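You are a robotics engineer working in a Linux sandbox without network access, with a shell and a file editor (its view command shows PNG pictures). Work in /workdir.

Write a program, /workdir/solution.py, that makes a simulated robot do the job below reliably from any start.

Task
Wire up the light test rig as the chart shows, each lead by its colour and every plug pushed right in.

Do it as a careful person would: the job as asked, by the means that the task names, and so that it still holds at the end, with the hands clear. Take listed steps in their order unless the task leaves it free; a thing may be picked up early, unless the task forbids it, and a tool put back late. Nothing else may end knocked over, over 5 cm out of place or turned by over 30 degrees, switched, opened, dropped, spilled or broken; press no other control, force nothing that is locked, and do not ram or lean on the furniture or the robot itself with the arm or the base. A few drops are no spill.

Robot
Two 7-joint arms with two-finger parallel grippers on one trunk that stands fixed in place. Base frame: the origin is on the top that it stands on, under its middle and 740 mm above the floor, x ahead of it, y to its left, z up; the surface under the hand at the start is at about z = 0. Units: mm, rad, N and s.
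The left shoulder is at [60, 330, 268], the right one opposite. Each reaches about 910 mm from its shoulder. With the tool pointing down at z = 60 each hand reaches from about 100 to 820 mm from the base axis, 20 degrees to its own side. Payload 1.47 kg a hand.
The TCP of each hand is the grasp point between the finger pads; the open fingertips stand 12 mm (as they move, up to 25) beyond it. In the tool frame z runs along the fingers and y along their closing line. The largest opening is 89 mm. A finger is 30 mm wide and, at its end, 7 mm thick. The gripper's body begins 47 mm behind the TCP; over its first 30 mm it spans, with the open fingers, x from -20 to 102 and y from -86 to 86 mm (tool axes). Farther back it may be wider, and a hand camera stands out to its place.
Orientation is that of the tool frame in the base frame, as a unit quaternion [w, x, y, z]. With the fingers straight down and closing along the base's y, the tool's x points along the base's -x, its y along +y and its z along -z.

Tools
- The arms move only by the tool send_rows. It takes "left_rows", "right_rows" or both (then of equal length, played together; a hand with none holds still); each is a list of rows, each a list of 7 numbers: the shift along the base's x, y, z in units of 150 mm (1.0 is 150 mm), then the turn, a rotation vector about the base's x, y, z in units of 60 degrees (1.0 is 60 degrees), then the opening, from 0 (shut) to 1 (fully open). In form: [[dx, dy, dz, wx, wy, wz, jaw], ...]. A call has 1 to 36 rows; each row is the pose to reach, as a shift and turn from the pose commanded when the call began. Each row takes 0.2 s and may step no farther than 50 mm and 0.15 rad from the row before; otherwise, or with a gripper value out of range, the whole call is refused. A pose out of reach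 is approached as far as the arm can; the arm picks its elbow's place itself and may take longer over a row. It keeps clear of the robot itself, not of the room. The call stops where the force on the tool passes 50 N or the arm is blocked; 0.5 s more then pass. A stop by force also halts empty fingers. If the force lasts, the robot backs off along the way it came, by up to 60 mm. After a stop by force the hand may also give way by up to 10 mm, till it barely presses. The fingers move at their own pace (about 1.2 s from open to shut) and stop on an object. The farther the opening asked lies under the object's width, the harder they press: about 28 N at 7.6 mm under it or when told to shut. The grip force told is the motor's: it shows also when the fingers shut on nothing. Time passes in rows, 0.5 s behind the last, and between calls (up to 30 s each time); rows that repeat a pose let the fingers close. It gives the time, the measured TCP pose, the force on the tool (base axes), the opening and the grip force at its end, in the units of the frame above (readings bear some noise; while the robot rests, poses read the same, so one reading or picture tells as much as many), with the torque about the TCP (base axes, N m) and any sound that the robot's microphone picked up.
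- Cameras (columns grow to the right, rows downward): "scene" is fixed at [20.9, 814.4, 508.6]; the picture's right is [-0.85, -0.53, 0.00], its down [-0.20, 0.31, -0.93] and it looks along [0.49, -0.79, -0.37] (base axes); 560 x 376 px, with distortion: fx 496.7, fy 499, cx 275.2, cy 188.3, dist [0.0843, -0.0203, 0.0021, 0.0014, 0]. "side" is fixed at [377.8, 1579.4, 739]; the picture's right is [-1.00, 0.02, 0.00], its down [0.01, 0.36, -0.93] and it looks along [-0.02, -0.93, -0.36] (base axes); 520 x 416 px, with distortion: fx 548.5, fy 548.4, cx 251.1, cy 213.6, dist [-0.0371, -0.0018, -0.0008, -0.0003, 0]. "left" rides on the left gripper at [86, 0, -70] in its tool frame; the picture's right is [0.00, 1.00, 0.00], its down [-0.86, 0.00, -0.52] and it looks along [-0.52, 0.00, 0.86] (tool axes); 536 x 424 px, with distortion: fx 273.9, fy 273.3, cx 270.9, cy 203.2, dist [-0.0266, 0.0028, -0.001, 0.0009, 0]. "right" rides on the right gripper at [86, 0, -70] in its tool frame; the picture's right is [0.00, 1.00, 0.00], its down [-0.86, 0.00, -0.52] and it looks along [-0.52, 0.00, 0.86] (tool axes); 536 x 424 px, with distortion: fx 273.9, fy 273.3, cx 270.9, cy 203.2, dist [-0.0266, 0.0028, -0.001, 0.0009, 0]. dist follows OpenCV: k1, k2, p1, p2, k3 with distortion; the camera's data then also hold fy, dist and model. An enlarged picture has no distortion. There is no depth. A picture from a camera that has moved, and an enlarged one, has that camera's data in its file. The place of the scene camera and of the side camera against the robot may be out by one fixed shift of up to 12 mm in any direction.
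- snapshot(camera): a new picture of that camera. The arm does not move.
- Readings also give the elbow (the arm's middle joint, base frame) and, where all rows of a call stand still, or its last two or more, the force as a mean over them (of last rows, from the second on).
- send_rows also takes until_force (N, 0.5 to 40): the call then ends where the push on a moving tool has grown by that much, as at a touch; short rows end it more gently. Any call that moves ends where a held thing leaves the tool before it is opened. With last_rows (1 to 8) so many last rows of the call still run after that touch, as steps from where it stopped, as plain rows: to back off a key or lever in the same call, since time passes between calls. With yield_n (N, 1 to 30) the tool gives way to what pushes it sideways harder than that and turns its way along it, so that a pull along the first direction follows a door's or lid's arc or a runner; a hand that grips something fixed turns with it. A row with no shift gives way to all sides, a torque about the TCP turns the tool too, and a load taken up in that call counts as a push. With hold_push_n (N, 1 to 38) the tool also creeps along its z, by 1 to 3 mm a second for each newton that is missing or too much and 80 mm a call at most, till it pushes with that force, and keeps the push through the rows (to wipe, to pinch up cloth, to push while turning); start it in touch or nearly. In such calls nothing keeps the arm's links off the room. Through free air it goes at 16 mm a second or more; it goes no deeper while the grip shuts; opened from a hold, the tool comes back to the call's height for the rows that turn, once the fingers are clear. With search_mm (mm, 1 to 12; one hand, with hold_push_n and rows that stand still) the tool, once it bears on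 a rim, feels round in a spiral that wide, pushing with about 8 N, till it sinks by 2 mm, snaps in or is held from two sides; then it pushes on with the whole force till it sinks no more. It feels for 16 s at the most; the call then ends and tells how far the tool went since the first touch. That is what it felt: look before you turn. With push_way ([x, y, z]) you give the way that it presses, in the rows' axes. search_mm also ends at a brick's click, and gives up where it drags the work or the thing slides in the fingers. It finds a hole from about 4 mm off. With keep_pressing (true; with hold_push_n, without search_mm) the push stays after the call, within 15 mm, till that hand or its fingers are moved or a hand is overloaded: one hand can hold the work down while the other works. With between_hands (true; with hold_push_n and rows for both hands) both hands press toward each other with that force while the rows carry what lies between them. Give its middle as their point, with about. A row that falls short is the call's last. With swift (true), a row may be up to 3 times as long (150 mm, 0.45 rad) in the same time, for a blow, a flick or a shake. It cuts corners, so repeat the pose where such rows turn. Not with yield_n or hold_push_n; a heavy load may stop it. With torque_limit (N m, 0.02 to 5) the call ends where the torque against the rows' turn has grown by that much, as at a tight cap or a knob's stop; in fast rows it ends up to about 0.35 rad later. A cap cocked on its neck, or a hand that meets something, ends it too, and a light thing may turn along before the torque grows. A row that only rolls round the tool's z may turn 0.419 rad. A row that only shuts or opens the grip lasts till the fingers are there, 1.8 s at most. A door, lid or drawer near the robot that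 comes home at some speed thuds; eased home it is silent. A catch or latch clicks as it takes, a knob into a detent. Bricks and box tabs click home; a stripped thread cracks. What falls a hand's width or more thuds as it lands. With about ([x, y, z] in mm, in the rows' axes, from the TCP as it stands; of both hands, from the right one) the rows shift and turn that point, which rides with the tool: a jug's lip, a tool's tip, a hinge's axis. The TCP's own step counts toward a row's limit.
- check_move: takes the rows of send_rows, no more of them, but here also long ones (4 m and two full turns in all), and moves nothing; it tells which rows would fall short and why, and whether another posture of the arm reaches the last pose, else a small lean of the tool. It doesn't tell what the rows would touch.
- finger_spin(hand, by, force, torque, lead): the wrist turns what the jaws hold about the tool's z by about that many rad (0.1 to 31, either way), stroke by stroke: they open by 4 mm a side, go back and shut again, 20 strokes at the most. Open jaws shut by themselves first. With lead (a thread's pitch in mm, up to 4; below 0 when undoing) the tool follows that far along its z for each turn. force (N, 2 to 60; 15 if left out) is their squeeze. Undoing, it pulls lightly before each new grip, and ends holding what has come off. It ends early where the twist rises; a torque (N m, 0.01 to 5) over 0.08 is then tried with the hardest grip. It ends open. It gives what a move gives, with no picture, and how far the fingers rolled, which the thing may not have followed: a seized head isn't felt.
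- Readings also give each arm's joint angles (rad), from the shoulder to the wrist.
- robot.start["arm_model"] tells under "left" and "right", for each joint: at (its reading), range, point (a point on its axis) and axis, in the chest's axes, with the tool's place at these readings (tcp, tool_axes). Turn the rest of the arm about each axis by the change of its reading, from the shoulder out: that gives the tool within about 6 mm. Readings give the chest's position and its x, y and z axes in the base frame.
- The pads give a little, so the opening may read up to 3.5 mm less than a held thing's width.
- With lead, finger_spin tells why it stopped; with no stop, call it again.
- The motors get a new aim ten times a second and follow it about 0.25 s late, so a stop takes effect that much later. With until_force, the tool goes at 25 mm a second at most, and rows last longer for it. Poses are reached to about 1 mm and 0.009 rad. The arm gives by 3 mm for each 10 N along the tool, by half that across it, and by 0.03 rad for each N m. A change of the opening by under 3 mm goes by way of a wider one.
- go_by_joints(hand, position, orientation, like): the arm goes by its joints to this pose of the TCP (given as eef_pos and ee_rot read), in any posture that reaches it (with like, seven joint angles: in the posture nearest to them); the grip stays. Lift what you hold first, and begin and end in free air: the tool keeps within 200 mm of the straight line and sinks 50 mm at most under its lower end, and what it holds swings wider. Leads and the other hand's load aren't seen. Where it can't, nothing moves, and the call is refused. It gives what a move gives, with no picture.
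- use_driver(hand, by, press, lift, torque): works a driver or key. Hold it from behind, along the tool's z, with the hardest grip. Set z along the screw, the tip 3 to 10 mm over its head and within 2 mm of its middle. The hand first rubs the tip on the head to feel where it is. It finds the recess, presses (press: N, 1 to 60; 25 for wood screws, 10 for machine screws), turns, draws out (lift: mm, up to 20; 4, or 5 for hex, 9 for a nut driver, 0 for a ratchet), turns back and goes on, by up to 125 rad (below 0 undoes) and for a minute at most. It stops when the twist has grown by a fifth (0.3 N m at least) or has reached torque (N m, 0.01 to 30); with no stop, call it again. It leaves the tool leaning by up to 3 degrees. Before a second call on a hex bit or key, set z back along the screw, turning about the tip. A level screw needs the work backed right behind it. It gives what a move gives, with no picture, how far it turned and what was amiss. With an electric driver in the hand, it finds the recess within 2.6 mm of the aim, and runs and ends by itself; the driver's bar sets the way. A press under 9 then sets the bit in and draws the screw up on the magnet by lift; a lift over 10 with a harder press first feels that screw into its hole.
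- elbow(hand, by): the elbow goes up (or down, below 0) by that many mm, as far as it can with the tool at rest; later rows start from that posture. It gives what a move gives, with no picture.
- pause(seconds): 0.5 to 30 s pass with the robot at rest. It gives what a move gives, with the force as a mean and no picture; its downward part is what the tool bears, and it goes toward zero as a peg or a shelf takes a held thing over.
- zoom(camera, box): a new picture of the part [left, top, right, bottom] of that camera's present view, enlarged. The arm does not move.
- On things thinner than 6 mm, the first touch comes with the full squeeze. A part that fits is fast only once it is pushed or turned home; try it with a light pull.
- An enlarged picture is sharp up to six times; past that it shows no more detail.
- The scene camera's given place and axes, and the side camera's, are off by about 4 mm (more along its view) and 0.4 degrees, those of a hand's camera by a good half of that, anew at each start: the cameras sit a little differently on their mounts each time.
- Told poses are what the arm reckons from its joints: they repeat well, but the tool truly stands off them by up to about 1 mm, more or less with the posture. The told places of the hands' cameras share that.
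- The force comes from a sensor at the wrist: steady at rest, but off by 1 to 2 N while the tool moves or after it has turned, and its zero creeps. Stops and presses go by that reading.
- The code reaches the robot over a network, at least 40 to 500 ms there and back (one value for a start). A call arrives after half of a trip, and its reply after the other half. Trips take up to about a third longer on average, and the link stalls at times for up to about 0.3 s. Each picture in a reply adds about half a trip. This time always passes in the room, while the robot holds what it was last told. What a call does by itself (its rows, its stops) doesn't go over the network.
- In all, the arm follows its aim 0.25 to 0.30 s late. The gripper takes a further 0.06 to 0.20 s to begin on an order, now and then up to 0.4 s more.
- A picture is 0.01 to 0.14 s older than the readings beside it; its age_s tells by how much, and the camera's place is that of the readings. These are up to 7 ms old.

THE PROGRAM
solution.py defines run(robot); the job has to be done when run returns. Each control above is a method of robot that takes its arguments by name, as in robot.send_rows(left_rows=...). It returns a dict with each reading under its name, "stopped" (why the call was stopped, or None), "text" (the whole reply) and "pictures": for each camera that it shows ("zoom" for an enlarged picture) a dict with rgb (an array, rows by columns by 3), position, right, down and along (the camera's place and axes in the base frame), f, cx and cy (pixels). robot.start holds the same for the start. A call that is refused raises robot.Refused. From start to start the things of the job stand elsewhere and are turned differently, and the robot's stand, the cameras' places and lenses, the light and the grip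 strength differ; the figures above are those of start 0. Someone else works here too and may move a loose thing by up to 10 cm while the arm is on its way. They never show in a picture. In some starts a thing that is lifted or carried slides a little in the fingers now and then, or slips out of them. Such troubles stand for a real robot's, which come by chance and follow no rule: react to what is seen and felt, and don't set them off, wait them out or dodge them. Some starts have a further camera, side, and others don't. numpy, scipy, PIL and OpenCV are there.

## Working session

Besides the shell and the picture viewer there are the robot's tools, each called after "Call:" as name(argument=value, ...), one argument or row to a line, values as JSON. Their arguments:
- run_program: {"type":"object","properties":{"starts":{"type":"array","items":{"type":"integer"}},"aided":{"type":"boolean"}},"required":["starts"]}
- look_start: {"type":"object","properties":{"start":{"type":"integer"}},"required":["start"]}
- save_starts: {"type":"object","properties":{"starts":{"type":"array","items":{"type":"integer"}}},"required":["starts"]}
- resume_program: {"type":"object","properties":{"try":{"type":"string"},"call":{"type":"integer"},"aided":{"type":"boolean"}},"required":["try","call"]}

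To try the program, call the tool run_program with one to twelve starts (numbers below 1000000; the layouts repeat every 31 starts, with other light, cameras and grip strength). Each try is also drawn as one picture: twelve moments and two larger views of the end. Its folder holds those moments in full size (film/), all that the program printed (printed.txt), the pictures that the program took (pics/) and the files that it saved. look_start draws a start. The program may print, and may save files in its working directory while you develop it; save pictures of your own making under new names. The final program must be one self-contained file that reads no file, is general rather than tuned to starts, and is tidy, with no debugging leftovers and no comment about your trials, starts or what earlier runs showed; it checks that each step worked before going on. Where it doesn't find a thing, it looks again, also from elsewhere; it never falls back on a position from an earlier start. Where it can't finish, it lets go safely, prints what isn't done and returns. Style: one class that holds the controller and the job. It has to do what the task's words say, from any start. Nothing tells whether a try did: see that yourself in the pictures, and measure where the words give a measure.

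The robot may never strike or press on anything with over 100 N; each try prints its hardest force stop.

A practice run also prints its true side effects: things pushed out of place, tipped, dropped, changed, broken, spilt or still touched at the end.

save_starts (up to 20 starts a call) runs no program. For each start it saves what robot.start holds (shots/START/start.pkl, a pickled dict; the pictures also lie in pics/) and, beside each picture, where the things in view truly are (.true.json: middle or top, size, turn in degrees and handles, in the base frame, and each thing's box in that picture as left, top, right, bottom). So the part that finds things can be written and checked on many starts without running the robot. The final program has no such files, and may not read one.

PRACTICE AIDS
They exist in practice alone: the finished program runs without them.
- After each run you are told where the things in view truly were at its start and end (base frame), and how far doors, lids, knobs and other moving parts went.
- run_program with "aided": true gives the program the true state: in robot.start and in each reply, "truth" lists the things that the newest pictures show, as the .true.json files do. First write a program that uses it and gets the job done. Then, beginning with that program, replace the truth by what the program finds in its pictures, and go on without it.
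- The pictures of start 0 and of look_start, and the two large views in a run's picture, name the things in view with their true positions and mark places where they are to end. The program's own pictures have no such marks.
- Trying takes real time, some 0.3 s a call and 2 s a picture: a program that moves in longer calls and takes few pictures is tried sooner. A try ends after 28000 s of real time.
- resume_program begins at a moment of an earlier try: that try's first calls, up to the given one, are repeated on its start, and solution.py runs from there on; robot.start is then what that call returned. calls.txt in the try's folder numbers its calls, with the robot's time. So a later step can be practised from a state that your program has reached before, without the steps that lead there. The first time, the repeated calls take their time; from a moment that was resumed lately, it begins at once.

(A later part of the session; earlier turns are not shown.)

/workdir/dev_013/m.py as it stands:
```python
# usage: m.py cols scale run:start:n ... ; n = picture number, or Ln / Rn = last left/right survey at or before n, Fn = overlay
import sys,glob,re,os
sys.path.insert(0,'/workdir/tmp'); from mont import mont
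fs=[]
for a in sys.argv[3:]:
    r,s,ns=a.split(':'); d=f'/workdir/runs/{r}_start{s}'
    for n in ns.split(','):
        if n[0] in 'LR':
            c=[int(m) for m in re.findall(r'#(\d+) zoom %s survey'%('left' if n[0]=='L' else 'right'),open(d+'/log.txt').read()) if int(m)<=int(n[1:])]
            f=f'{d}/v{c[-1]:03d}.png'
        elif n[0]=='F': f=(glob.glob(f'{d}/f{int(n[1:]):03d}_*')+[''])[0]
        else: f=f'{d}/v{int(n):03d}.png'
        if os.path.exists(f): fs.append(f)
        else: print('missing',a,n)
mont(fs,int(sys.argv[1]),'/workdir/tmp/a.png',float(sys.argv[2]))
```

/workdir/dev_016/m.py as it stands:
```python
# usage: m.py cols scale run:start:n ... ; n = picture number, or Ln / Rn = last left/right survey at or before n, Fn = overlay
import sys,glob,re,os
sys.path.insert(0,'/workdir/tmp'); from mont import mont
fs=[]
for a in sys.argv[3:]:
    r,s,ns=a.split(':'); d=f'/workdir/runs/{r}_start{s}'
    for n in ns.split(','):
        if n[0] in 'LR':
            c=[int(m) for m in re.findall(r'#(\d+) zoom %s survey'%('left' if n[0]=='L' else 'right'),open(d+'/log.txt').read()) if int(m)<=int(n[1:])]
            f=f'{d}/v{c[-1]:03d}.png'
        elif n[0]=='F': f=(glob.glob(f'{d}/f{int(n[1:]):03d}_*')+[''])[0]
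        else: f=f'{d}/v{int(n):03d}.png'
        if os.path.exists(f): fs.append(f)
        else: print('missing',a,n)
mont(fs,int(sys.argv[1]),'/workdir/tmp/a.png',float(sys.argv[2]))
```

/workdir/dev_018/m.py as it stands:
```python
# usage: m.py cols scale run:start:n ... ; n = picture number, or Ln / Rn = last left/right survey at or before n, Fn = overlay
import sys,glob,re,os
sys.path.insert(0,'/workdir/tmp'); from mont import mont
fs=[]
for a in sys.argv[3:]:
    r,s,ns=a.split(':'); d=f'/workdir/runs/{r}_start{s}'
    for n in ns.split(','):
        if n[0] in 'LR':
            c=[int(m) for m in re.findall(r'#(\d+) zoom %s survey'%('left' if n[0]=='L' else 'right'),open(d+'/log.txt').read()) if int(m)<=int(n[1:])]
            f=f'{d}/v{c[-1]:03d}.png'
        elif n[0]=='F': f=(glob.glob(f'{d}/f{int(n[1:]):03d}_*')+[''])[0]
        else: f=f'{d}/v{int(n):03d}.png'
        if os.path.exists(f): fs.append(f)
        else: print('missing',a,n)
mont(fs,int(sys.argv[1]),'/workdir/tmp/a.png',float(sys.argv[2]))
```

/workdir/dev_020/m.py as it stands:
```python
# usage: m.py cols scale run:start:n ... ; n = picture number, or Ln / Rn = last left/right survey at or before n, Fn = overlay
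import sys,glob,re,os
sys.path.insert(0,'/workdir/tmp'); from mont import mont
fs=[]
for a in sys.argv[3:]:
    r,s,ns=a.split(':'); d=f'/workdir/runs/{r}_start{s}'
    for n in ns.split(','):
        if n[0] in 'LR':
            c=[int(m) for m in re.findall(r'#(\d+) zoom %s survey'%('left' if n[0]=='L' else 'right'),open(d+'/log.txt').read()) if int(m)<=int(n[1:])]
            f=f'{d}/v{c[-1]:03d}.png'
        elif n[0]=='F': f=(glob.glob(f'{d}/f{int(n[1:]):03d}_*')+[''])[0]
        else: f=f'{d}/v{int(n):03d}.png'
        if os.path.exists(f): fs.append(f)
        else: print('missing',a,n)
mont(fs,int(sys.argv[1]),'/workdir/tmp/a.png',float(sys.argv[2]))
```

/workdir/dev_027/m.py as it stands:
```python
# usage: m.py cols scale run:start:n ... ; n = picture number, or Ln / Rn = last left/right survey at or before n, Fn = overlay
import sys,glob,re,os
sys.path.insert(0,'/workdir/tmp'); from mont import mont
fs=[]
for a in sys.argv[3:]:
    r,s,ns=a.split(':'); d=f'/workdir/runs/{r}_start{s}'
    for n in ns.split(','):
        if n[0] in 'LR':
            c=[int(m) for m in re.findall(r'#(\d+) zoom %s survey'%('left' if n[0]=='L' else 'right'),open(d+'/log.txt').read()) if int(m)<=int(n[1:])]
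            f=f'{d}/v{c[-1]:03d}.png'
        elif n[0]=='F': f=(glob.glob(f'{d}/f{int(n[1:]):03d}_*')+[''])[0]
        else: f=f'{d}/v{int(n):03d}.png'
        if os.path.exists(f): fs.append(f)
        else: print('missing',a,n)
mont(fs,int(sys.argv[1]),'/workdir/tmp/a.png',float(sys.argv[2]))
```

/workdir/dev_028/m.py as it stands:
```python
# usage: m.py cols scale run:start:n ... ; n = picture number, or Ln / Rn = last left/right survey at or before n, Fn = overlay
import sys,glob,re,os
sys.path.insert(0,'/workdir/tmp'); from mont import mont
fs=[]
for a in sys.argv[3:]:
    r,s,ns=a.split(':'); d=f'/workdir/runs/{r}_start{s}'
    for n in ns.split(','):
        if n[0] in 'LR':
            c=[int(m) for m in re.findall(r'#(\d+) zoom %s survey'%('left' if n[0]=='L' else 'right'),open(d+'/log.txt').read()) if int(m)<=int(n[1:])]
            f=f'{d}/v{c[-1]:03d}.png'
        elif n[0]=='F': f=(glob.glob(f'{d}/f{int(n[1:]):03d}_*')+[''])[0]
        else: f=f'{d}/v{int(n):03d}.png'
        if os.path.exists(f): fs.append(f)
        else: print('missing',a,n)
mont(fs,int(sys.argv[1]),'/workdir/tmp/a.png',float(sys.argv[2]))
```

```bash
cd /workdir && cat dev/p2.py dev/p3.py
```

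```text
    # ------------------------------------------------------------------ pictures

    @staticmethod
    def project(view, points):
        x, y, z = np.moveaxis((points - view.position) @ view.axes, -1, 0)
        x, y = x / np.maximum(z, 1), y / np.maximum(z, 1)
        k1, k2, p1, p2, k3 = view.dist
        r2 = x * x + y * y
        gain = 1 + r2 * (k1 + r2 * (k2 + r2 * k3)) + 2 * p1 * y + 2 * p2 * x
        return np.stack([x * gain + p2 * r2, y * gain + p1 * r2], axis=-1) * view.focal + view.centre

    @staticmethod
    def sample(image, pixels):
        """The image's values at a grid of pixels; NaN outside it."""
        return cv2.remap(image, pixels.astype(np.float32), None, cv2.INTER_LINEAR, borderValue=(np.nan,) * 3)

    def view_of(self, hand, picture):
        """A hand camera's picture as log intensities, with the camera's corrected place."""
        dist = picture.get("dist")
        return Item(image=np.log(picture["rgb"].astype(np.float32) + 4),
                    position=picture["position"] + self.tool(hand)[1] @ self.lens_shift[hand],
                    axes=np.array([picture[name] for name in ("right", "down", "along")]).T,
                    focal=np.array([picture["f"], picture.get("fy") or picture["f"]]),
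                    centre=np.array([picture["cx"], picture["cy"]]), dist=np.zeros(5) if dist is None else dist)

    def snapshot(self, hand):
        return self.view_of(hand, self.robot.snapshot(camera=hand)["pictures"][hand])

    def look(self, hand, points, margin=0.0):
        """An enlarged picture of the points and what lies within margin of them."""
        camera, (tcp, axes) = self.cameras[hand], self.tool(hand)
        spokes = margin * np.vstack([camera.axes.T[:2], -camera.axes.T[:2]])
        pixels = self.project(camera, (((np.atleast_2d(points) - tcp) @ axes)[:, None] + spokes).reshape(-1, 3))
        size = np.array(camera.image.shape[1::-1])
        low, high = np.clip(pixels.min(axis=0), 0, size), np.clip(pixels.max(axis=0), 0, size)
        half = size * np.clip(np.max((high - low) / size), 1 / 6, 1) / 2
        middle = np.clip((low + high) / 2, half, size - half)
        reply = self.robot.zoom(camera=hand, box=np.rint(np.r_[middle - half, middle + half]).astype(int).tolist())
        return self.view_of(hand, reply["pictures"]["zoom"])

    def trace(self, view, lines):
        """The middle and the normal of each piece of these polylines, in a picture."""
        begins = self.project(view, np.vstack([line[:-1] for line in lines]))
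        run = self.project(view, np.vstack([line[1:] for line in lines])) - begins
        return begins + run / 2, run[:, ::-1] * [1, -1] / (np.linalg.norm(run, axis=1, keepdims=True) + 1e-9)

    def fit(self, view, image, model, spread, knee):
        """Vary a model's parameters about zero until the lines that it draws lie on edges in the image.
        Gives them and the share of the lines that was found; an edge whose slope is knee counts half."""
        trials = np.random.default_rng(0).normal(size=(500, len(spread)))
        trials[0] = 0
        results = []
        for best in trials[:14]:
            for scale in 0.6 * 0.45 ** np.arange(5):
                pixels, normals = self.trace(view, model(best * spread))
                slopes = np.array([((self.trace(view, model((best + step) * spread))[0] - pixels) * normals).sum(1)
                                   for step in scale * np.eye(len(spread))])
                sway = np.linalg.norm(slopes, axis=0).max()
                offsets = np.arange(-int(3 * sway) - 6, int(3 * sway) + 7)
                profiles = np.atleast_3d(self.sample(image, pixels[:, None] + offsets[:, None] * normals[:, None]))
                edges = np.linalg.norm(ndimage.gaussian_filter1d(profiles, 1.2, axis=1, order=1), axis=2)
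                edges = ndimage.gaussian_filter1d(np.nan_to_num(edges / (edges + knee)), 0.6 + sway / 10)
                places = np.stack(np.broadcast_arrays(trials @ slopes - offsets[0], np.arange(len(pixels))), -1)
                tried = best + scale * trials
                scores = np.nan_to_num(self.sample(edges, places)).mean(axis=1) * np.exp(-0.01 * (tried ** 2).sum(1))
                best = tried[scores.argmax()]
            results.append((best * spread, scores.max()))
        return max(results, key=lambda result: result[1])

    @staticmethod
    def shading(view):
        """A picture's intensities on a scale that keeps the grain of its dark parts small."""
        return np.log(cv2.GaussianBlur(np.exp(view.image), (0, 0), 0.8) + 15)

    @staticmethod
    def circles(image, radii):
        """How well edges follow circles of these radii (pixels) about each pixel, up to 1."""
        smooth = ndimage.gaussian_filter(image, (1.0, 1.0, 0))
        edges = np.nan_to_num(((np.gradient(smooth, axis=1) + 1j * np.gradient(smooth, axis=0)) ** 2).sum(axis=2))
        span = np.arange(-int(max(radii)) - 3, int(max(radii)) + 4)
        offset = span + 1j * span[:, None]
        weight = sum(np.exp(-(abs(offset) - radius) ** 2 / 2) for radius in radii)
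        kernel = weight / weight.sum() * np.exp(-2j * np.angle(offset))
        return signal.fftconvolve(edges / (abs(edges) + 0.03 ** 2), kernel, mode="same").real

    @staticmethod
    def peaks(score, size, least):
        """The row and column of each local maximum over least, the best first."""
        found = np.argwhere((score == ndimage.maximum_filter(score, size)) & (score > least))
        return [tuple(place) for place in found[np.argsort(-score[tuple(found.T)])]]

    @staticmethod
    def arc(centre, first, second, radius, begin=0.0, end=360.0):
        angles = np.radians(np.linspace(begin, end, int(abs(end - begin) / 10) + 1))[:, None]
        return centre + radius * (np.cos(angles) * first + np.sin(angles) * second)

    def calibrate(self, hand):
        """Find how far the camera sits from its told place, from where it shows the open fingertips."""
        lines = [np.linspace(begin, end, 9) * [1, side, 1] for side in (1, -1) for begin, end in FINGERTIP_EDGES]
        shifts, self.lens_shift[hand] = [], np.zeros(3)
        for nod in (0.7, 0.35, 1.0, 0.0):
            self.swing(hand, PARK - [0, 0, 0, 0, 0, nod, 0])
            camera, (tcp, axes) = self.snapshot(hand), self.tool(hand)
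            camera.position, camera.axes = (camera.position - tcp) @ axes, axes.T @ camera.axes
            brightness = camera.image.max(axis=2)
            pads = self.sample(brightness, self.project(camera, np.array([[[0, 45, -8], [0, -45, -8]]]))).max()
            shift, found = self.fit(camera, np.clip(brightness - pads, 0, 0.9),
                                    lambda shift: [line - shift for line in lines], [2.5, 2.5, 2.5], 0.05)
            self.note("lens", hand, nod, shift, found)
            shifts += [shift] if found > 0.55 else []
            if len(shifts) == 2:
                break
        self.lens_shift[hand] = np.mean(shifts or [np.zeros(3)], axis=0)
        camera.position += self.lens_shift[hand]
        self.cameras[hand] = camera
        self.park(hand)

    @staticmethod
    def at_height(view, point, height):
        """Where the line of sight through a point is at a given height."""
        return point + (view.position - point) * (height - point[2]) / (view.position[2] - point[2])

    @staticmethod
    def grid(origin, down, rows, across, columns):
        return origin + rows[:, None, None] * down + columns[:, None] * across

    def flatten(self, view, grid):
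        return self.sample(view.image, self.project(view, grid))

    @staticmethod
    def tint_gap(image, tint):
        return np.linalg.norm(image[..., [0, 2]] - image[..., 1:2] - np.float32(tint), axis=-1)

    def balanced(self, image):
        """The image scaled so that the bench has its usual tint and a green level of zero."""
        bench = image[self.tint_gap(image, TINTS["bench"]) < 0.25]
        if len(bench) < 100:
            raise Setback("the bench is not in view")
        return image - np.median(bench, axis=0) + np.float32([TINTS["bench"][0], 0, TINTS["bench"][1]])

    def likeness(self, image):
        """How much each pixel of a balanced map of the bench (1 mm a pixel) has each colour, 0 to 1,
        and which pixels are merely bench beside a coloured thing, dark with its shadow."""
        def vote(tint):
            return np.exp(-self.tint_gap(image, tint).astype(float) ** 2 / 0.06)

        votes = {name: vote(tint) + vote(THIN_TINTS.get(name, tint)) for name, tint in TINTS.items()}
        total = sum(votes.values())
        shares = {name: np.nan_to_num(votes[name] / total).astype(np.float32) for name in COLOURS}
        level = ndimage.gaussian_filter(np.nan_to_num(image.max(axis=2)), 0.7)
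        neutral = shares.pop("black")
        dark = np.clip(3 * (ndimage.grey_closing(np.minimum(level, 0.1), 25) - level) - 0.7, 0, 1)
        coloured = sum(shares.values())
        beside = ndimage.maximum_filter(coloured, 9)
        shares["black"] = np.maximum(neutral * np.clip(1 - 4 * level, 0, 1) * (1 - beside), dark * (1 - coloured))
        shares["metal"] = neutral * np.clip(4 * level - 0.6, 0, 1)
        shares["bench"] = np.nan_to_num(votes["bench"] / total).astype(np.float32)
        return shares, ndimage.maximum_filter(beside > 0.5, 5) & (shares["bench"] > 0.5)

    # ------------------------------------------------------------------ finding the rig

    def set_face(self, point, yaw, wall):
        self.face = Item(point=point, yaw=yaw, inward=self.heading(yaw), along=self.heading(yaw + 90), wall=wall)
        self.note("face", self.face.point, self.face.yaw, self.face.wall)

    def find_face(self):
        """The line along which the bench ends at the instruments' fronts, and the wall that ends it on the right."""
        ground = self.grid(np.zeros(3), AHEAD, np.arange(200.0, 620, 2), LEFT, np.arange(-760.0, 460, 2))
        ends, seen = [], []
        for hand in HANDS:
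            tint_gap = self.tint_gap(self.balanced(self.flatten(self.snapshot(hand), ground)), TINTS["bench"])
            bench = ndimage.grey_closing(~(tint_gap > 0.16), (15, 1))
            ends.append(ground[1:][bench[:-1] & ~bench[1:]])
            seen.append(ground[ndimage.binary_opening(tint_gap < 0.2, iterations=4)])
        ends, yaws, ranges = np.vstack(ends), np.arange(-15, 15.1, 0.25), np.arange(250.0, 600.0)
        votes = [np.histogram(ends @ self.heading(yaw), ranges)[0] for yaw in yaws]
        row, column = self.peaks(ndimage.gaussian_filter(np.array(votes, float), (1, 2)), 3, -1)[0]
        wall = np.min(np.vstack(seen) @ self.heading(yaws[row] + 90)) + 8
        self.set_face(ranges[column] * self.heading(yaws[row]), yaws[row], wall)

    def facing(self, distance, along, height, tilt):
        """A pose that looks at the rig from a distance in front of it."""
        point = self.face.point - distance * self.face.inward + along * self.face.along + height * UP
        return np.r_[point, self.face.yaw, tilt, 0]

    def find_rings(self, hand, along):
        """The centre and the clearness of each socket's ring on a stretch of the instruments' fronts."""
        panel = self.grid(self.face.point, UP, SOCKET_HEIGHT + np.arange(-24, 24, 0.5),
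                          self.face.along, along + np.arange(-110, 110, 0.5))
        view = self.look(hand, panel[::5, ::5].reshape(-1, 3))
        score = self.circles(cv2.GaussianBlur(self.flatten(view, panel), (0, 0), 0.8), 2 * np.array(RING_RADII))
        return [Item(point=self.at_height(view, panel[place], SOCKET_HEIGHT), yaw=self.face.yaw, score=score[place])
                for place in self.peaks(score, 81, 0.55)]

    def distinct(self, finds, spacing):
        """The best of each group of finds that lie within a spacing, along and across their yaw."""
        kept = []
        for find in sorted(finds, key=lambda find: -find.score):
            if all(np.any(abs(self.offsets(find.point, other.point, other.yaw)) > spacing) for other in kept):
                kept.append(find)
        return kept

    def find_sockets(self):
        """The sockets, from left to right."""
        rings = []
        for hand, along in (("left", 160), ("left", -190), ("right", -130), ("right", 210)):
            self.go(hand, self.facing(100, along, 230, 8))
            for aside in (-180, 0, 180):
                rings = self.distinct(rings + self.find_rings(hand, along + aside), 30)
            if len(rings) >= SOCKETS:
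                self.sockets = sorted(rings[:SOCKETS], key=lambda ring: -ring.point @ self.face.along)
                slope, distance = np.polyfit(*np.array([ring.point[1::-1] for ring in self.sockets]).T, 1)
                self.set_face(distance * AHEAD, -np.degrees(np.arctan(slope)), self.face.wall)
                self.note("sockets", *[(ring.point, ring.score) for ring in self.sockets], len(rings))
                return
        raise Setback("not all sockets were found")

    def read_dots(self, view, middle):
        """The colour of each of the chart's dots, from left to right; None for a socket that stays free."""
        slope = np.cos(np.radians(CHART_LEAN)) * UP + np.sin(np.radians(CHART_LEAN)) * self.face.inward
        image = self.flatten(view, self.grid(middle, slope, np.arange(-45, 45), -self.face.along, np.arange(-220, 220)))
        dots = self.peaks(self.circles(image, [DOT_RADIUS]), 21, 0.5)
        dots = sorted([dot for dot in dots if abs(dot[0] - dots[0][0]) < 8], key=lambda dot: dot[1])
        ink = ndimage.uniform_filter(np.nan_to_num(image - np.nanmedian(image, axis=(0, 1))), (5, 5, 1))
        return [min(COLOURS, key=lambda name: self.tint_gap(ink[dot], TINTS[name])) if ink[dot].min() < -0.4 else None
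                for dot in dots]

    def read_chart(self):
        """Give each socket the colour of the lead that the chart draws to it."""
        along = self.sockets[0].point @ self.face.along - DOTS_FROM_FIRST_SOCKET
        middle = self.facing(-DOTS_DEPTH, along, DOTS_HEIGHT, 0)[:3]
        for hand, (aside, height) in itertools.product(HANDS, ((0, 400), (60, 430), (30, 370))):
            self.go(hand, self.facing(min(120, self.face.point[0] - 300), min(along, 160) - aside, height, 45))
            colours = self.read_dots(self.look(hand, middle + np.outer([-210, 210], self.face.along)), middle)
            self.note("chart", colours)
            if len(colours) == SOCKETS and all(colours.count(colour) == 2 for colour in COLOURS):
                self.wiring = [Item(point=socket.point, number=number + 1, colour=colour, seated=False)
                               for number, (socket, colour) in enumerate(zip(self.sockets, colours)) if colour]
                return
        raise Setback("the chart could not be read")

    # ------------------------------------------------------------------ finding the leads

    def on_open_bench(self, points):
        """Whether points lie on the part of the bench that the leads may use."""
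        along, (x, y) = points @ self.face.along, np.moveaxis(points, -1, 0)[:2]
        tray = self.sockets[0].point @ self.face.along + TRAY_BEYOND_FIRST_SOCKET
        return ((self.depth(points) < -3) & (along < tray) & (along > self.face.wall)
                & (np.hypot(x - 10, y) > 85) & (np.hypot(x - 55, abs(y) - 330) > 75))

    def match_plug(self, shares, colour, place):
        """The score, place (row, column) and yaw of the plug that best explains the colour around a place."""
        def mean(image, lengths, widths):
            spots = centres[:, None, None] + turns[:, None] * np.add.outer(lengths, 1j * np.array(widths)).ravel()
            values = self.sample(image, np.stack([spots.imag, spots.real], -1).reshape(len(centres), -1, 2))
            return np.nan_to_num(values).reshape(spots.shape).mean(axis=2)

        own, dark = shares[colour], shares["black"] - 2 * shares["metal"]
        shifts, turns = np.arange(-7.5, 8, 1.5), np.exp(1j * np.radians(np.arange(0, 360, 5)))
        centres = np.add.outer(place[0] + shifts, 1j * (place[1] + shifts)).ravel()
        length = np.linspace(-12, 12, 7)
        barrel = (np.min([mean(own, length, (width,)) for width in (-4.5, 0, 4.5)], axis=0)
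                  - 0.25 * mean(own, (-18, 18), (-6.5, 6.5)) - 0.5 * mean(own, length, (-10, 10))
                  - 1.2 * np.maximum(mean(shares["bench"], length, (-2, 0, 2)) - 0.15, 0)
                  - 1.2 * np.maximum(mean(own, (19, 22), (-5, -2, 2, 5)) - 0.5, 0))
        tail = (mean(dark, (-17, -19, -21), (-2, 0, 2)) - mean(dark, (17, 19, 21), (-2, 0, 2))
                + mean(own, (-28, -31, -34), (-1.5, 0, 1.5)) - mean(own, (28, 31, 34), (-1.5, 0, 1.5)))
        scores = barrel + 0.2 * tail
        centre, turn = np.unravel_index(scores.argmax(), scores.shape)
        return scores.max(), np.array([centres[centre].real, centres[centre].imag]), np.angle(turns[turn], deg=True)

    def find_leads(self, view, corner, size):
        """The loose plugs on a patch of the bench, and for each colour the points that its lead covers."""
        ground = self.grid(np.r_[corner[:2], BARREL_RADIUS], AHEAD, np.arange(size[0]), LEFT, np.arange(size[1]))
        shares, shadows = self.likeness(self.balanced(self.flatten(view, ground)))
        plugs, usable = [], self.on_open_bench(ground)
        for colour in COLOURS:
            for place in 9 * np.argwhere((ndimage.gaussian_filter(shares[colour], 4) * usable)[::9, ::9] > 0.45):
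                score, spot, yaw = self.match_plug(shares, colour, place)
                point = ground[0, 0] + np.r_[spot, 0]
                front = self.at_height(view, point, SOCKET_HEIGHT) + BARREL_HALF * self.face.inward
                seated = any(socket.seated and np.linalg.norm(front - socket.point) < 14 for socket in self.wiring)
                score -= 0.1 * max(self.depth(point) + 13, 0)
                if score > 0.55 and abs(spot - place).max() < 7 and not seated:
                    plugs.append(Item(colour=colour, point=point, yaw=yaw, score=score))
        usable &= ~shadows & (self.depth(ground) < -BRACKET_DEPTH)
        covered = {colour: ground[::2, ::2][((shares[colour] > 0.5) & usable)[::2, ::2]] for colour in COLOURS}
        return Item(plugs=self.distinct(plugs, PLUG_SPACING), covered=covered)

    def survey_bench(self, turn):
        """What the raised hands see of the leads, each on its own side, with the arms turned inward by an angle."""
        plugs, covered = [], dict.fromkeys(COLOURS, np.empty((0, 3)))
        for hand, side in zip(HANDS, (1, -1)):
            self.swing(hand, PARK + [turn, 0, 0, 0, 0, -turn / 3, turn / 2])
            corner = np.array([50.0, min(-50 * side, 560 * side), 0])
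            size = np.array([self.face.point[0] - 30, 610, 0])
            view = self.look(hand, corner + size * [[0, 0, 0], [0, 1, 0], [1, 0, 0], [1, 1, 0]])
            half = self.find_leads(view, corner, size)
            plugs += [plug for plug in half.plugs if side * plug.point[1] > -20]
            covered = {colour: np.vstack([covered[colour], points[side * points[:, 1] > 0]])
                       for colour, points in half.covered.items()}
            self.park(hand)
        self.note("bench", *[(plug.colour, plug.point[:2], plug.yaw, plug.score) for plug in self.distinct(plugs, PLUG_SPACING)])
        return Item(plugs=self.distinct(plugs, PLUG_SPACING), covered=covered)

    # ------------------------------------------------------------------ close looks

    def outline(self, view, centre, axis):
        """The outline that a plug's barrel shows to a camera."""
        sight = view.position - centre
        side = np.cross(axis, sight) / np.linalg.norm(np.cross(axis, sight))
        top = np.cross(side, axis) * np.copysign(1, -sight @ axis)
        front, rear = (self.arc(centre + end * axis, np.sign(end) * top, side, BARREL_RADIUS, -90, 90)
                       for end in (BARREL_HALF, CHAMFER - BARREL_HALF))
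        return [front, rear, np.linspace(front[0], rear[0], 15), np.linspace(front[-1], rear[-1], 15)]

    def rims(self, centre, axis, side):
        """The upper part of each rim of a plug, as seen from behind."""
        top = np.cross(axis, side)
        return [self.arc(centre + along * axis, top, side, radius, -60, 60)
                for along, radius in RIMS]

    def refine_plug(self, view, plug):
        """A lying plug's place and yaw from its outline."""
        def model(change):
            return self.outline(view, plug.point + change[:3], self.heading(plug.yaw + change[3]))

        tints = cv2.GaussianBlur(view.image[..., [0, 2]] - view.image[..., 1:2], (0, 0), 1.0)
        knee = 0.12 * np.linalg.norm(np.subtract(TINTS[plug.colour], TINTS["bench"]))
        change, found = self.fit(view, tints, model, [1.5, 1.5, 1.0, 4.0], knee)
        self.note("refine", plug.colour, plug.point, plug.yaw, plug.score, change, found)
        point = self.at_height(view, plug.point + change[:3], BARREL_RADIUS)
        return Item(colour=plug.colour, point=point, yaw=plug.yaw + change[3], score=plug.score)

    def see_hold(self, hand, hold):
        """How the plug lies in the fingers, given how it is thought to. It may have slid along its axis,
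        been taken up with its tail raised, or swivelled nose up about the grip."""
        point, axes = self.pose(hand)[:3], self.tool(hand)[1]
        centre, axis = point + axes @ hold.offset, axes @ self.pin_way(hold.tilt)
        view = self.look(hand, centre, 22)
        ways = np.array([axis, axes[:, 1], (centre - view.position) / np.linalg.norm(centre - view.position)])

        def moved(change):
            pivot = BARREL_HALF if change[3] > 0 else -BARREL_BEYOND_GRIP
            turned = axes @ self.pin_way(hold.tilt + change[3])
            return centre + change[:3] @ ways + pivot * (axis - turned), turned

        change, found = self.fit(view, self.shading(view), lambda change: self.rims(*moved(change), axes[:, 1]),
                                 [3.0, 0.6, 1.0, 14.0], 0.04)
        self.note("hold", hold.offset, change, found)
        return Item(offset=(moved(change)[0] - point) @ axes, tilt=hold.tilt + change[3], found=found)

    def see_socket(self, hand, socket):
        """A socket's centre as this hand's camera has it from close by."""
        view = self.look(hand, socket.point, 20)
        sight = (socket.point - view.position) / np.linalg.norm(socket.point - view.position)
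        ways = np.array([self.face.along, UP, sight])

        def model(change):
            return [self.arc(socket.point + change @ ways, UP, self.face.along, radius) for radius in RING_RADII]

        change, found = self.fit(view, self.shading(view), model, [2.5, 2.5, 2.5], 0.04)
        self.note("socket", socket.number, socket.point, socket.point + change @ ways, found)
        return self.at_height(view, socket.point + change @ ways, SOCKET_HEIGHT), found
```

```bash
cd /workdir && python3 dev/m.py 2 0.9 028:166:L171,R171,L281,R281; sed -n '400,470p' runs/028_start166/log.txt | grep -v 'swing<' | cut -c1-220
```

```text
#295 t=668.8 (1148) left park<let_go n=15 [221.9 12.0 552.2 1.3 -0.03 -2.5] F[0.4 0.5 -0.3] w24.4 q[0.6 -0.10 0.4 1.1 0.10 2.1 -2.1] 
#296 t=676.6 (1157) left retrace<park<let_go n=36 [324.8 -124.1 71.0 89.1 6.0 -0.12] F[0.3 -0.10 0.20] w24.4 q[0.8 0.4 0.20 1.9 -0.20 0.9 -0.4] 
#297 t=681.3 (1162) left retrace<park<let_go n=20 [222.4 25.4 549.7 90.2 -0.4 -0.08] F[0.20 -0.3 0.7] w24.4 q[0.8 -0.10 0.3 1.1 0.00 2.1 -0.5] 
#299 zoom left survey_bench 
#300 zoom right survey_bench 
   * bench (blue [419.0 -191.0] 30.00 1.40)
   * clear left blue [419.0 -191.0 6.9] [340.6 -229.1 4.5 25.3 0.00 0.00] (87.36 0.65) 0
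#301 t=696.2 (1187) left swing n=0 [215.4 20.5 548.7 25.1 0.14 0.09] F[0.5 0.10 -0.10] w24.4 q[1.0 -0.10 0.10 1.1 0.00 2.1 -1.6] 
#302 t=700.0 (1191) left  n=12 [340.9 -229.1 105.5 25.1 0.11 -0.02] F[0.20 0.00 0.10] w24.4 q[1.1 0.6 0.00 1.5 -0.00 1.1 -1.6] 
#303 zoom left pinch_cable 
   * SETBACK something is in the fingers' way beside the blue lead
#304 t=704.7 (1198) left park<let_go n=14 [215.5 20.9 548.5 24.8 -0.05 -0.2] F[-0.3 0.00 -0.10] w13.6 q[1.0 -0.10 0.10 1.1 0.00 2.1 -1.6] 
#306 zoom left survey_bench 
#307 zoom right survey_bench 
   * bench (blue [419.0 -191.0] 30.00 1.39) (yellow [414.5 37.0] -170.00 0.57)
   * clear left blue [419.0 -191.0 6.9] [313.0 -245.2 4.5 32.4 0.00 0.00] (119.50 -5.31) 0
#308 t=718.7 (1222) left swing n=0 [199.7 14.1 548.7 32.5 -0.03 -0.11] F[0.20 0.10 -0.10] w13.6 q[1.2 -0.10 -0.00 1.1 -0.00 2.1 -1.4] 
#309 t=722.5 (1226) left  n=12 [312.8 -245.3 105.8 32.5 -0.03 -0.11] F[0.3 0.3 0.10] w24.8 q[1.2 0.6 -0.00 1.5 0.00 1.1 -1.4] 
#310 zoom left pinch_cable 
#311 t=724.9 (1229) left lower_onto<pinch_cable n=3 [312.9 -245.2 22.5 32.5 -0.06 -0.2] F[0.10 -0.20 0.00] w13.6 q 
#312 t=726.9 (1233) left lower_onto<pinch_cable n=5 [312.9 -245.1 5.8 32.5 -0.03 -0.11] F[0.10 0.4 0.6] w13.6 q ['stopped in row 5 (left hand): the force on the tool changed by as much as was asked; the commanded pose no
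#313 t=728.4 (1236) left set_opening<shut<pinch_cable n=1 [312.9 -245.1 5.7 32.5 -0.03 -0.11] F[0.00 0.20 -0.10] w3.2 q 
#314 t=735.1 (1254) left lay_down n=11 [364.9 -194.5 114.6 95.1 -0.2 0.09] F[0.4 0.10 0.00] w3.2 q[1.2 0.6 -0.20 1.6 0.20 1.0 -0.5] 
#315 t=736.6 (1259) left lower_onto<lay_down n=4 [364.8 -283.8 29.1 95.1 -0.2 0.09] F[-0.10 0.20 0.4] w3.2 q 
#316 t=738.3 (1264) left lower_onto<lay_down n=5 [364.5 -283.8 11.3 94.9 -0.08 0.08] F[-0.10 0.00 0.3] w3.2 q 
#317 t=739.8 (1268) left set_opening n=1 [364.6 -283.7 11.2 95.1 -0.08 0.08] F[0.00 -0.20 0.20] w25.2 q 
#318 t=743.9 (1277) left park<let_go n=17 [212.8 21.8 548.0 94.9 -0.07 0.2] F[-0.10 -0.3 0.00] w25.2 q[1.3 -0.10 -0.20 1.1 -0.00 2.1 -0.4] 
#320 zoom left survey_bench 
#321 zoom right survey_bench 
   * bench (blue [389.0 -168.5] 50.00 1.36)
   * clear right blue [389.0 -168.5 6.9] [318.9 -279.4 4.5 -100.5 0.00 0.00] (133.61 158.24) 0
#322 t=758.6 (1299) right swing n=0 [400.0 -264.0 548.9 -100.6 -0.03 0.3] F[0.00 -0.7 0.5] w25.6 q[0.10 -0.10 0.10 1.1 0.00 2.1 -1.2] 
#323 t=761.5 (1301) right  n=11 [318.4 -280.0 103.9 -100.6 0.10 -0.2] F[-0.4 -0.7 -0.10] w25.6 q[0.20 -0.6 -0.00 2.9 -0.00 0.8 -1.2] 
#324 zoom right pinch_cable 
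#325 t=763.1 (1305) right lower_onto<pinch_cable n=3 [315.3 -278.8 22.4 -100.6 0.10 -0.2] F[-0.5 -0.8 -0.20] w13.6 q 
#326 t=765.1 (1310) right lower_onto<pinch_cable n=5 [316.3 -279.0 5.7 -100.6 0.16 0.01] F[0.00 -0.10 0.3] w13.6 q ['stopped in row 5 (right hand): the force on the tool changed by as much as was asked; the commanded pos
#327 t=766.4 (1312) right set_opening<shut<pinch_cable n=1 [316.3 -279.1 5.6 -100.6 0.16 0.01] F[0.00 -0.10 -0.10] w2.8 q 
#328 t=773.1 (1336) right lay_down n=8 [364.7 -240.0 121.9 -68.5 0.16 -0.03] F[-0.5 -0.5 0.00] w2.8 q[0.4 -0.4 -0.10 2.7 -0.00 0.8 -1.6] 
#329 t=774.8 (1341) right lower_onto<lay_down n=5 [364.0 -344.1 28.4 -68.5 0.09 0.06] F[-0.8 -0.20 0.4] w2.8 q 
#330 t=776.6 (1348) right lower_onto<lay_down n=5 [364.7 -343.3 10.7 -68.5 0.16 -0.03] F[-0.10 -0.20 0.5] w2.8 q 
#331 t=777.9 (1353) right set_opening n=1 [364.7 -343.4 10.7 -68.4 0.16 -0.03] F[0.10 -0.10 0.6] w24.8 q 
#332 t=781.6 (1359) right park<let_go n=15 [405.6 -344.2 548.7 -68.7 0.12 0.2] F[-0.10 0.00 -0.10] w24.8 q[0.3 -0.10 -0.3 1.1 -0.00 2.1 -2.0] 
#334 zoom left survey_bench 
#336 zoom right survey_bench 
   * bench (blue [366.5 -215.0] 75.00 1.48) (blue [350.0 -311.0] 105.00 0.82) (blue [374.0 -357.5] -70.00 0.60)
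   * plan left blue [366.5 -215.0 6.9] [364.7 -221.8 7.5 75.0 6.0 0.00] 8 18.67
#338 t=791.6 (1369) left swing n=0 [214.5 20.3 548.7 75.0 0.09 -0.07] F[0.00 0.10 0.5] w25.2 q[1.0 -0.10 0.10 1.1 0.00 2.1 -0.7] 
#339 t=795.7 (1371) left  n=13 [361.7 -231.9 107.9 75.1 6.0 0.04] F[-0.3 0.10 -0.10] w25.2 q[1.1 0.8 0.00 1.2 -0.10 1.2 -0.7] 
#340 zoom left see_plug<pinch_plug [('blue plug', [367.0, -210.0, 7.0], 169.0, 90)]
   * hover (blue [369.5 -209.0] 75.00 1.37)
   * refine blue [369.5 -209.0 6.9] 75.00 1.37 [-1.5 -2.8 -0.8 4.1] 0.52
   * pinch [366.6 -219.2 7.5 79.1 6.0 0.00]
#341 t=797.7 (1373) left lower_onto<pinch_plug n=3 [366.2 -220.9 25.7 79.1 6.0 0.08] F[0.10 0.00 -0.10] w25.2 q 
#342 t=799.3 (1375) left lower_onto<pinch_plug n=5 [366.5 -219.4 8.4 79.1 6.0 0.08] F[-0.20 -0.10 0.10] w25.2 q 
#343 t=801.4 (1376) left set_opening<shut<pinch_plug n=1 [366.6 -219.6 8.7 79.1 6.1 0.01] F[-0.8 0.5 2.5] w13.6 q 
#344 t=804.7 (1381) left  n=13 [405.0 -182.1 75.8 -0.00 6.2 0.00] F[-0.5 -0.20 -0.4] w13.6 q[0.8 0.6 0.20 1.6 -0.3 0.9 -2.0] 
#345 zoom left see_hold<check_hold [('blue plug', [414.0, -182.0, 74.0], 90.0, 92)]
   * hold [-7.1 0.00 2.6] [-1.9 0.07 -0.10 -1.7] 0.70
#346 zoom left see_socket<insert [('blue plug', [414.0, -182.0, 74.0], 90.0, 92)]
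   * socket 8 [454.6 -229.7 42.0] [450.5 -228.5 45.4] 0.70
#347 t=806.7 (1385) left insert n=3 [414.1 -229.9 57.3 0.11 6.3 -0.01] F[-0.3 0.20 -0.3] w13.6 q 
#348 t=807.8 (1387) left settle<insert n=2 [418.5 -230.6 43.2 0.11 6.3 -0.12] F[-0.20 0.10 0.10] w13.6 q 
#349 t=808.7 (1388) left settle<insert n=1 [418.2 -230.1 42.8 0.11 6.3 -0.01] F[-0.3 -0.10 -0.3] w13.6 q 
#350 t=813.1 (1393) left insert n=8 [434.1 -230.1 45.0 -0.08 3.0 1.3] F[-1.7 0.20 -0.10] w13.6 q[0.8 0.9 0.20 1.2 -0.3 1.1 -2.0] ['heard: snap', 'stopped in row 8 (left hand): it sank and bears again, or is held from two
   * pushed True 12.94 [15.9 -0.13 2.3 -0.04 -3.0 1.3]
```

View /workdir/tmp/a.png

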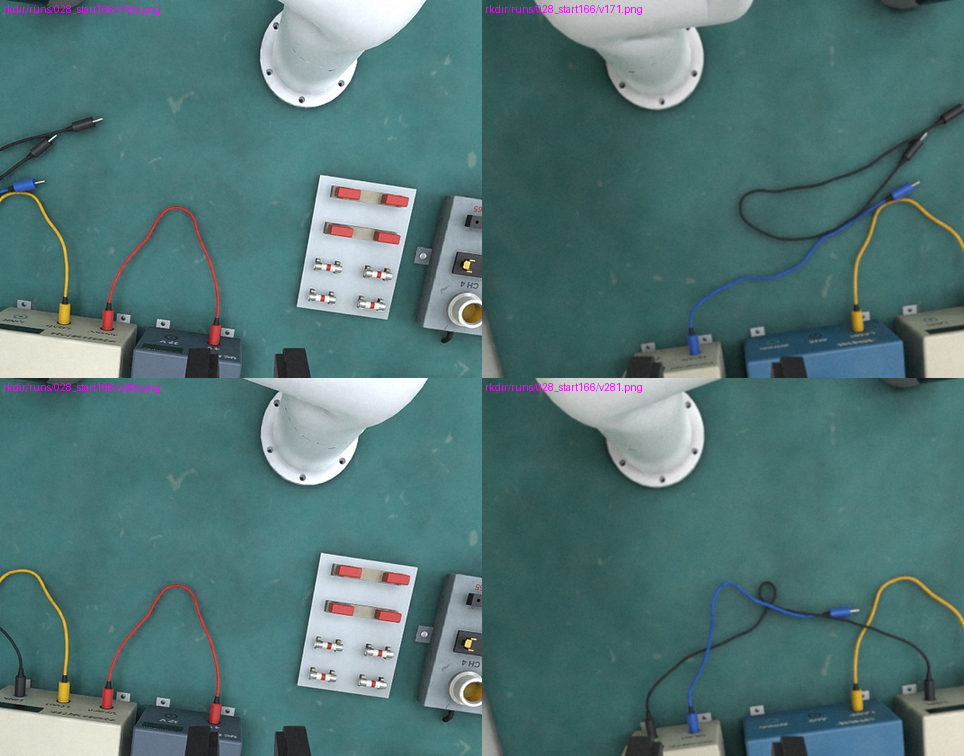

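```bash
cd /workdir && python3 dev/m.py 3 0.62 028:166:284,289,290,R300,R307,R336; ls runs/028_start166/film; grep -n '' runs/028_start166/calls.txt | sed -n '300,312p' | cut -c1-200
```

```text
00_0s.png
01_38s.png
02_69s.png
03_107s.png
04_145s.png
05_212s.png
06_273s.png
07_383s.png
08_498s.png
09_700s.png
10_820s.png
11_939s.png
300:300 685.9 s zoom
301:301 696.2 s go_by_joints
302:302 700.0 s send_rows
303:303 700.2 s zoom
304:304 704.7 s send_rows
305:305 706.9 s go_by_joints
306:306 707.0 s zoom
307:307 708.0 s zoom
308:308 718.7 s go_by_joints
309:309 722.5 s send_rows
310:310 722.7 s zoom
311:311 724.9 s send_rows
312:312 726.9 s send_rows
```

View /workdir/tmp/a.png

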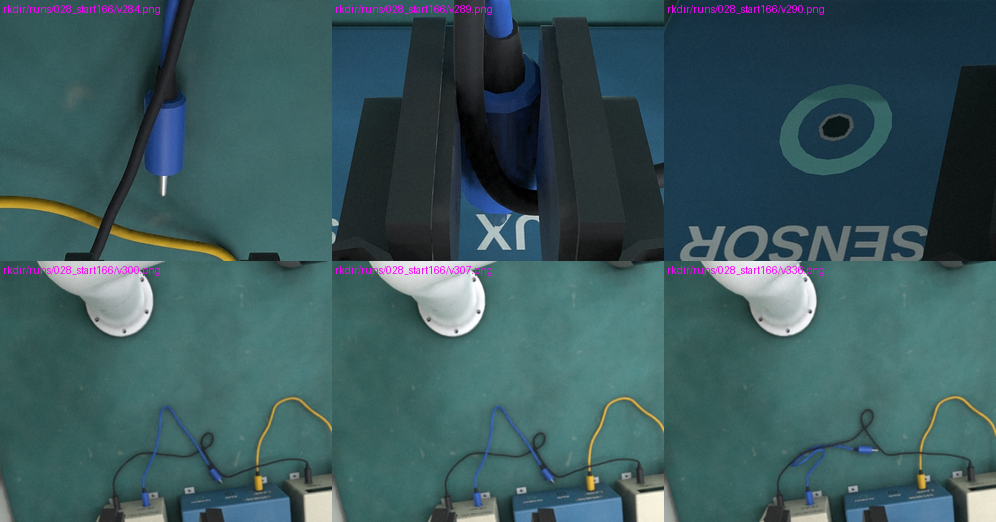

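```bash
cd /workdir && cat dev/hooks.py; cat dev/replay.py; cat tmp/reg.py; cat dev/ed.py; cat dev/sum.py
```

```text
import json as _json, time as _time, sys as _sys
np.set_printoptions(precision=2, suppress=True, linewidth=200)
def _fmt(x):
    if isinstance(x, (tuple, list)): return '(' + ' '.join(_fmt(v) for v in x) + ')'
    if isinstance(x, np.ndarray): return '[' + ' '.join(f'{v:.1f}' if abs(v) > 0.2 else f'{v:.2f}' for v in x.ravel()) + ']'
    if isinstance(x, (float, np.floating)): return f'{x:.2f}'
    return str(x)
class Spy:
    def __init__(s, robot):
        s._r = robot; s.start = robot.start; s.Refused = robot.Refused; s.n = 0; s.job = None
        s.log = open('log.txt', 'w'); s.meta = open('meta.jsonl', 'w'); s.t0 = _time.time(); s.truth = None; s.seen = set()
    def say(s, *a): print(*a, file=s.log, flush=True)
    def __getattr__(s, name):
        def call(**kw):
            names = []; f = _sys._getframe(1)
            while f and f.f_code.co_name != 'work':
                if f.f_code.co_name not in ('send', 'move', 'follow', 'step', 'look', 'nudge', 'go', 'plug_in', 'attempt', 'carry_out', 'handle_a_lead', 'study_rig', '<genexpr>'): names.append(f.f_code.co_name)
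                f = f.f_back
            who = '<'.join(names[:3])
            r = getattr(s._r, name)(**kw); s.n += 1
            if name in ('zoom', 'snapshot'):
                p = list(r['pictures'].values())[0]; cam = kw['camera']
                cv2.imwrite(f'v{s.n:03d}.png', p['rgb'][..., ::-1]); s.pic = s.n
                m = {k: (v.tolist() if isinstance(v, np.ndarray) else v) for k, v in p.items() if k != 'rgb'}
                m.update(n=s.n, cam=cam, who=who, truth=r.get('truth'), lens=s.job.lens_shift[cam].tolist(), state={k: v for k, v in s.job.state.items() if k.startswith(('left_', 'right_'))})
                print(_json.dumps(m), file=s.meta, flush=True)
                near = [(t['name'], t['centre'], t['yaw'], t['tilt']) for t in r.get('truth') or [] if t['name'].endswith(' plug') and np.linalg.norm(np.array(t['centre'][:2]) - s.job.pose(cam)[:2]) < 32]
                s.say(f'#{s.n} {name} {cam} {who}', near or '')
            elif 'clock' in r:
                h = kw.get('hand') or ('left' if 'left_rows' in kw else 'right')
                ax = Rotation.from_quat(np.roll(r[h + '_ee_rot'], -1)).as_matrix()
                extra = [l[:110] for l in r['text'].split('chest axes')[1].split('\n')[1:] if l not in s.seen]; s.seen.update(l for l in extra if 'so far' in l)
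                s.say(f"#{s.n} t={r['clock']:.1f} ({_time.time()-s.t0:.0f}) {h} {who} n={len(kw.get(h+'_rows', []))} {_fmt(WiringJob.pose_of(np.array(r[h+'_eef_pos']), ax))} F{_fmt(np.array(r[h+'_force']))} w{r[h+'_gripper_width']} q{_fmt(np.round(r[h+'_joint angles'],1)) if name != 'send_rows' or len(kw[h+'_rows']) > 5 else ''} {extra or ''}")
            else: s.say(f'#{s.n}', name, r['text'], [k for k in r])
            return r
        return call
class DevJob(WiringJob):
    def note(self, *what): self.robot.say('   *', *[_fmt(w) for w in what])
    def fit(self, view, image, model, spread, knee):
        best, found = super().fit(view, image, model, spread, knee)
        im = np.clip(np.exp(view.image) - 4, 0, 255); im = (255 * (im / 255) ** 0.75).astype(np.uint8)[..., ::-1].copy()
        for line in model(best):
            for p in self.project(view, line): cv2.circle(im, tuple(int(x) for x in np.rint(p * 16)), 18, (255, 0, 255), -1, cv2.LINE_AA, 4)
        cv2.putText(im, f'{_fmt(best)} {found:.2f}', (5, 410), 0, 0.7, (0, 255, 255), 2)
        cv2.imwrite(f'f{self.robot.pic:03d}_{_sys._getframe(1).f_code.co_name}.jpg', im)
        return best, found
    def look(self, hand, points, margin=0.0):
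        view = super().look(hand, points, margin)
        import pickle
        f = _sys._getframe(1)
        keep = {k: v for k, v in self.__dict__.items() if k not in ('robot', 'cameras', 'state')}
        pickle.dump((keep, {k: v for k, v in f.f_locals.items() if k in ('hand', 'hold', 'socket', 'plug', 'pose', 'corner', 'size', 'middle')}), open(f's{self.robot.pic:03d}.pkl', 'wb'))
        return view
    def step(self):
        if _time.time() - self.robot.t0 > LIMIT: self.note('TIME LIMIT'); return True
        return super().step()
LIMIT = 3000
def run(robot):
    spy = Spy(robot); spy.job = DevJob(spy); spy.job.work()
exec(open('/workdir/dev/load.py').read())
import collections
class Why(WiringJob):
    why=collections.Counter()
    def rehearse(self, hand, start, joints, waypoints, opening, caution):
        r=super().rehearse(hand,start,joints,waypoints,opening,caution)
        if r is None:
            other,(low,high)=self.other_balls(hand),self.arms[hand].limits; gaps=[self.gap(hand,joints,opening,other)]; w='dip'
            least=min(0.02+0.08*caution,np.minimum(joints-low,high-joints).min()-0.01)
            for pose in self.steps(start,waypoints):
                q=self.inverse(hand,joints,pose)
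                if q is None: w='ik'; break
                room=np.minimum(q-low,high-q); gaps.append(self.gap(hand,q,opening,other))
                if room.min()<least: w=f'limit{room.argmin()}'; break
                if np.abs(q-joints).max()>0.8-0.3*caution: w='swing'; break
                if gaps[-1]<min(1.5+1.5*caution,gaps[0]-1): w='room' if self.room_gap(np.vstack(self.balls(hand,q,opening)))<=gaps[-1]+1e-6 else 'self'; break
                joints=q
            f=sys._getframe(2).f_code.co_name
            self.why[hand,f,w,tuple(int(v) for v in np.round(pose[:4]/20)*20)]+=1
        return r
def at(run,n):
    M=metas(run); j=Why.__new__(Why); m=M[n]
    keep,loc=pickle.load(open(f'/workdir/runs/{run}/s{n:03d}.pkl','rb')); j.__dict__.update(keep); v=view(j,m)
    return j,v,loc
def survey(run,n):
    M=metas(run); ks=[max(k for k,m in M.items() if k<=n and m['who'].startswith('survey') and m['cam']==h) for h in HANDS]
    views={h:at(run,k)[1] for h,k in zip(HANDS,ks)}; j=at(run,ks[1])[0]
    j.swing=lambda *a:None; j.park=lambda *a:None; j.look=lambda h,*a:views[h]
    return j,j.survey_bench(0)
def explain(run,n,colour):
    j,b=survey(run,n); Why.why.clear()
    lead=[l for l in j.leads(b) if l.colour==colour][0]
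    p=j.plan_plugging(b,lead)
    print(run,n,'wall',round(j.face.wall),'bumps',j.bumps,[(q.point[:2].round(),q.yaw,len(list(j.pinches(b,q)))) for q in lead.plugs],[s.point.round() for s in lead.sockets],p and (p.hand,p.socket.number,round(p.cost)))
    for k,v in Why.why.most_common(8): print('   ',v,*k)
    return j,b,p
exec(open('dev/replay.py').read())
import re,glob,time
from multiprocessing import Pool
def one(d):
    run=d.split('/')[-1]; L=open(d+'/log.txt').read(); out=[]
    for m in re.finditer(r'#(\d+) [^\n]*\n   \* bench[^\n]*\n   \* plan (\w+) (\w+) \[[^\n]*\] (\d+) ([\d.]+)',L):
        if float(m.group(5))==0: continue
        j,b=survey(run,int(m.group(1))); lead=[l for l in j.leads(b) if l.colour==m.group(3)][0]; Why.why.clear(); p=j.plan_plugging(b,lead)
        if p is None: out.append(f'#{m.group(1)} {m.group(3)}{m.group(4)} NONE {[len(list(j.pinches(b,q))) for q in lead.plugs]} {Why.why.most_common(2)}')
        elif abs(p.cost-float(m.group(5)))>4: out.append(f'{m.group(2)[0]}{m.group(4)}:{float(m.group(5)):.0f}>{p.hand[0]}{p.socket.number}:{p.cost:.0f}')
    return run+' '+' '.join(out)
with Pool(2) as p: print('\n'.join(p.map(one,sorted(glob.glob(f'/workdir/runs/{sys.argv[1]}_start*')))))
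def rep(part, old, new, n=1):
    f=f'/workdir/dev/{part}.py'; s=open(f).read()
    assert s.count(old)==n, (part, s.count(old), old)
    open(f,'w').write(s.replace(old,new))
def method(part, name, new):
    import re
    f=f'/workdir/dev/{part}.py'; s=open(f).read()
    m=re.search(r'(    @staticmethod\n)?    def '+name+r'\(.*?\n(?=\n    def |\n    @|\n    # ---|\n?\Z)', s, re.S)
    assert m, name
    open(f,'w').write(s[:m.start()]+new.lstrip('\n')+s[m.end()+(0 if new else 1):])
import sys,re,glob
run=sys.argv[1]; only=sys.argv[2:]
for d in sorted(glob.glob(f'/workdir/runs/{run}_start*'),key=lambda d:int(d.split('start')[1])):
    if only and d.split('start')[1] not in only: continue
    L=open(d+'/log.txt').read().split('\n'); out=f'== {d.split("/")[-1]}'; n=''; t=''
    for l in L:
        if l.startswith('#'):
            n=l.split()[0]; m=re.search(r't=([\d.]+) \((\d+)',l); t=m.group(0) if m else t
            for k in re.findall(r"heard: ([^'\"]*)",l):
                if k!='snap': out+=f' <{k}{n}>'
            out+=''.join(f' !!{n}:{k}' for k in re.findall(r'blocked|left the|limit at \d+',l))
        w=l.strip()[2:].split(' ',1)
        if not l.startswith('   *'): continue
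        if w[0] in('plan','clear'): out+=f'\n{n} {w[0]} '+re.sub(r'\.\d+','',w[1])
        elif w[0]=='hold': out+=' H'+w[1].split()[-1][2:]+'/'+w[1].split()[-2][:-1]
        elif w[0]=='socket': out+=' S'+w[1].split()[-1][2:]
        elif w[0]=='pushed': out+=' P'+w[1][0]+w[1].split()[1][:-1]+'('+' '.join(w[1].split()[3:5])+')'
        elif w[0]=='pressed': out+=' '+w[1].split()[0]+w[1].split()[1][0]+w[1].split()[2][:3]
        elif w[0]=='pinch': out+=' z'+(w[1].split()+['-']*3)[2]
        elif w[0]=='gap': out+=' G'+w[1].split()[0]+':'+w[1].split()[4]+'/'+w[1].split()[-1][2:]
        elif w[0] in('SETBACK','idle','TIME','hoist'): out+=f' {n} '+' '.join(w)
    print(out,'\n',t)
```

```bash
cd /workdir && grep -h 'lay_down' runs/028_start*/log.txt | grep -v lower_onto | grep -c . ; grep 'lay_down' runs/028_start*/log.txt | grep -v lower_onto | grep stopped | cut -c1-330; grep -h 'pushed' runs/02[78]_start*/log.txt | awk '{print $9}' | sort -n | head -12 | tr '\n' ' '; grep -c "heard: pop" runs/02[78]_start*/log.txt | tr '\n' ' '
```

```text
24
-7.4 -4.1 -4.0 -3.9 -3.9 -3.8 -3.8 -3.7 -3.7 -3.6 -3.4 -3.4 runs/027_start125/log.txt:3 runs/027_start126/log.txt:0 runs/027_start133/log.txt:1 runs/027_start134/log.txt:0 runs/027_start138/log.txt:0 runs/027_start160/log.txt:0 runs/027_start193/log.txt:1 runs/027_start198/log.txt:1 runs/027_start200/log.txt:0 runs/027_start217/log.txt:0 runs/027_start222/log.txt:0 runs/027_start64/log.txt:0 runs/028_start125/log.txt:2 runs/028_start133/log.txt:0 runs/028_start156/log.txt:1 runs/028_start158/log.txt:0 runs/028_start159/log.txt:0 runs/028_start162/log.txt:0 runs/028_start164/log.txt:2 runs/028_start166/log.txt:2 runs/028_start167/log.txt:0 runs/028_start168/log.txt:0 runs/028_start187/log.txt:3 runs/028_start195/log.txt:0 
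```

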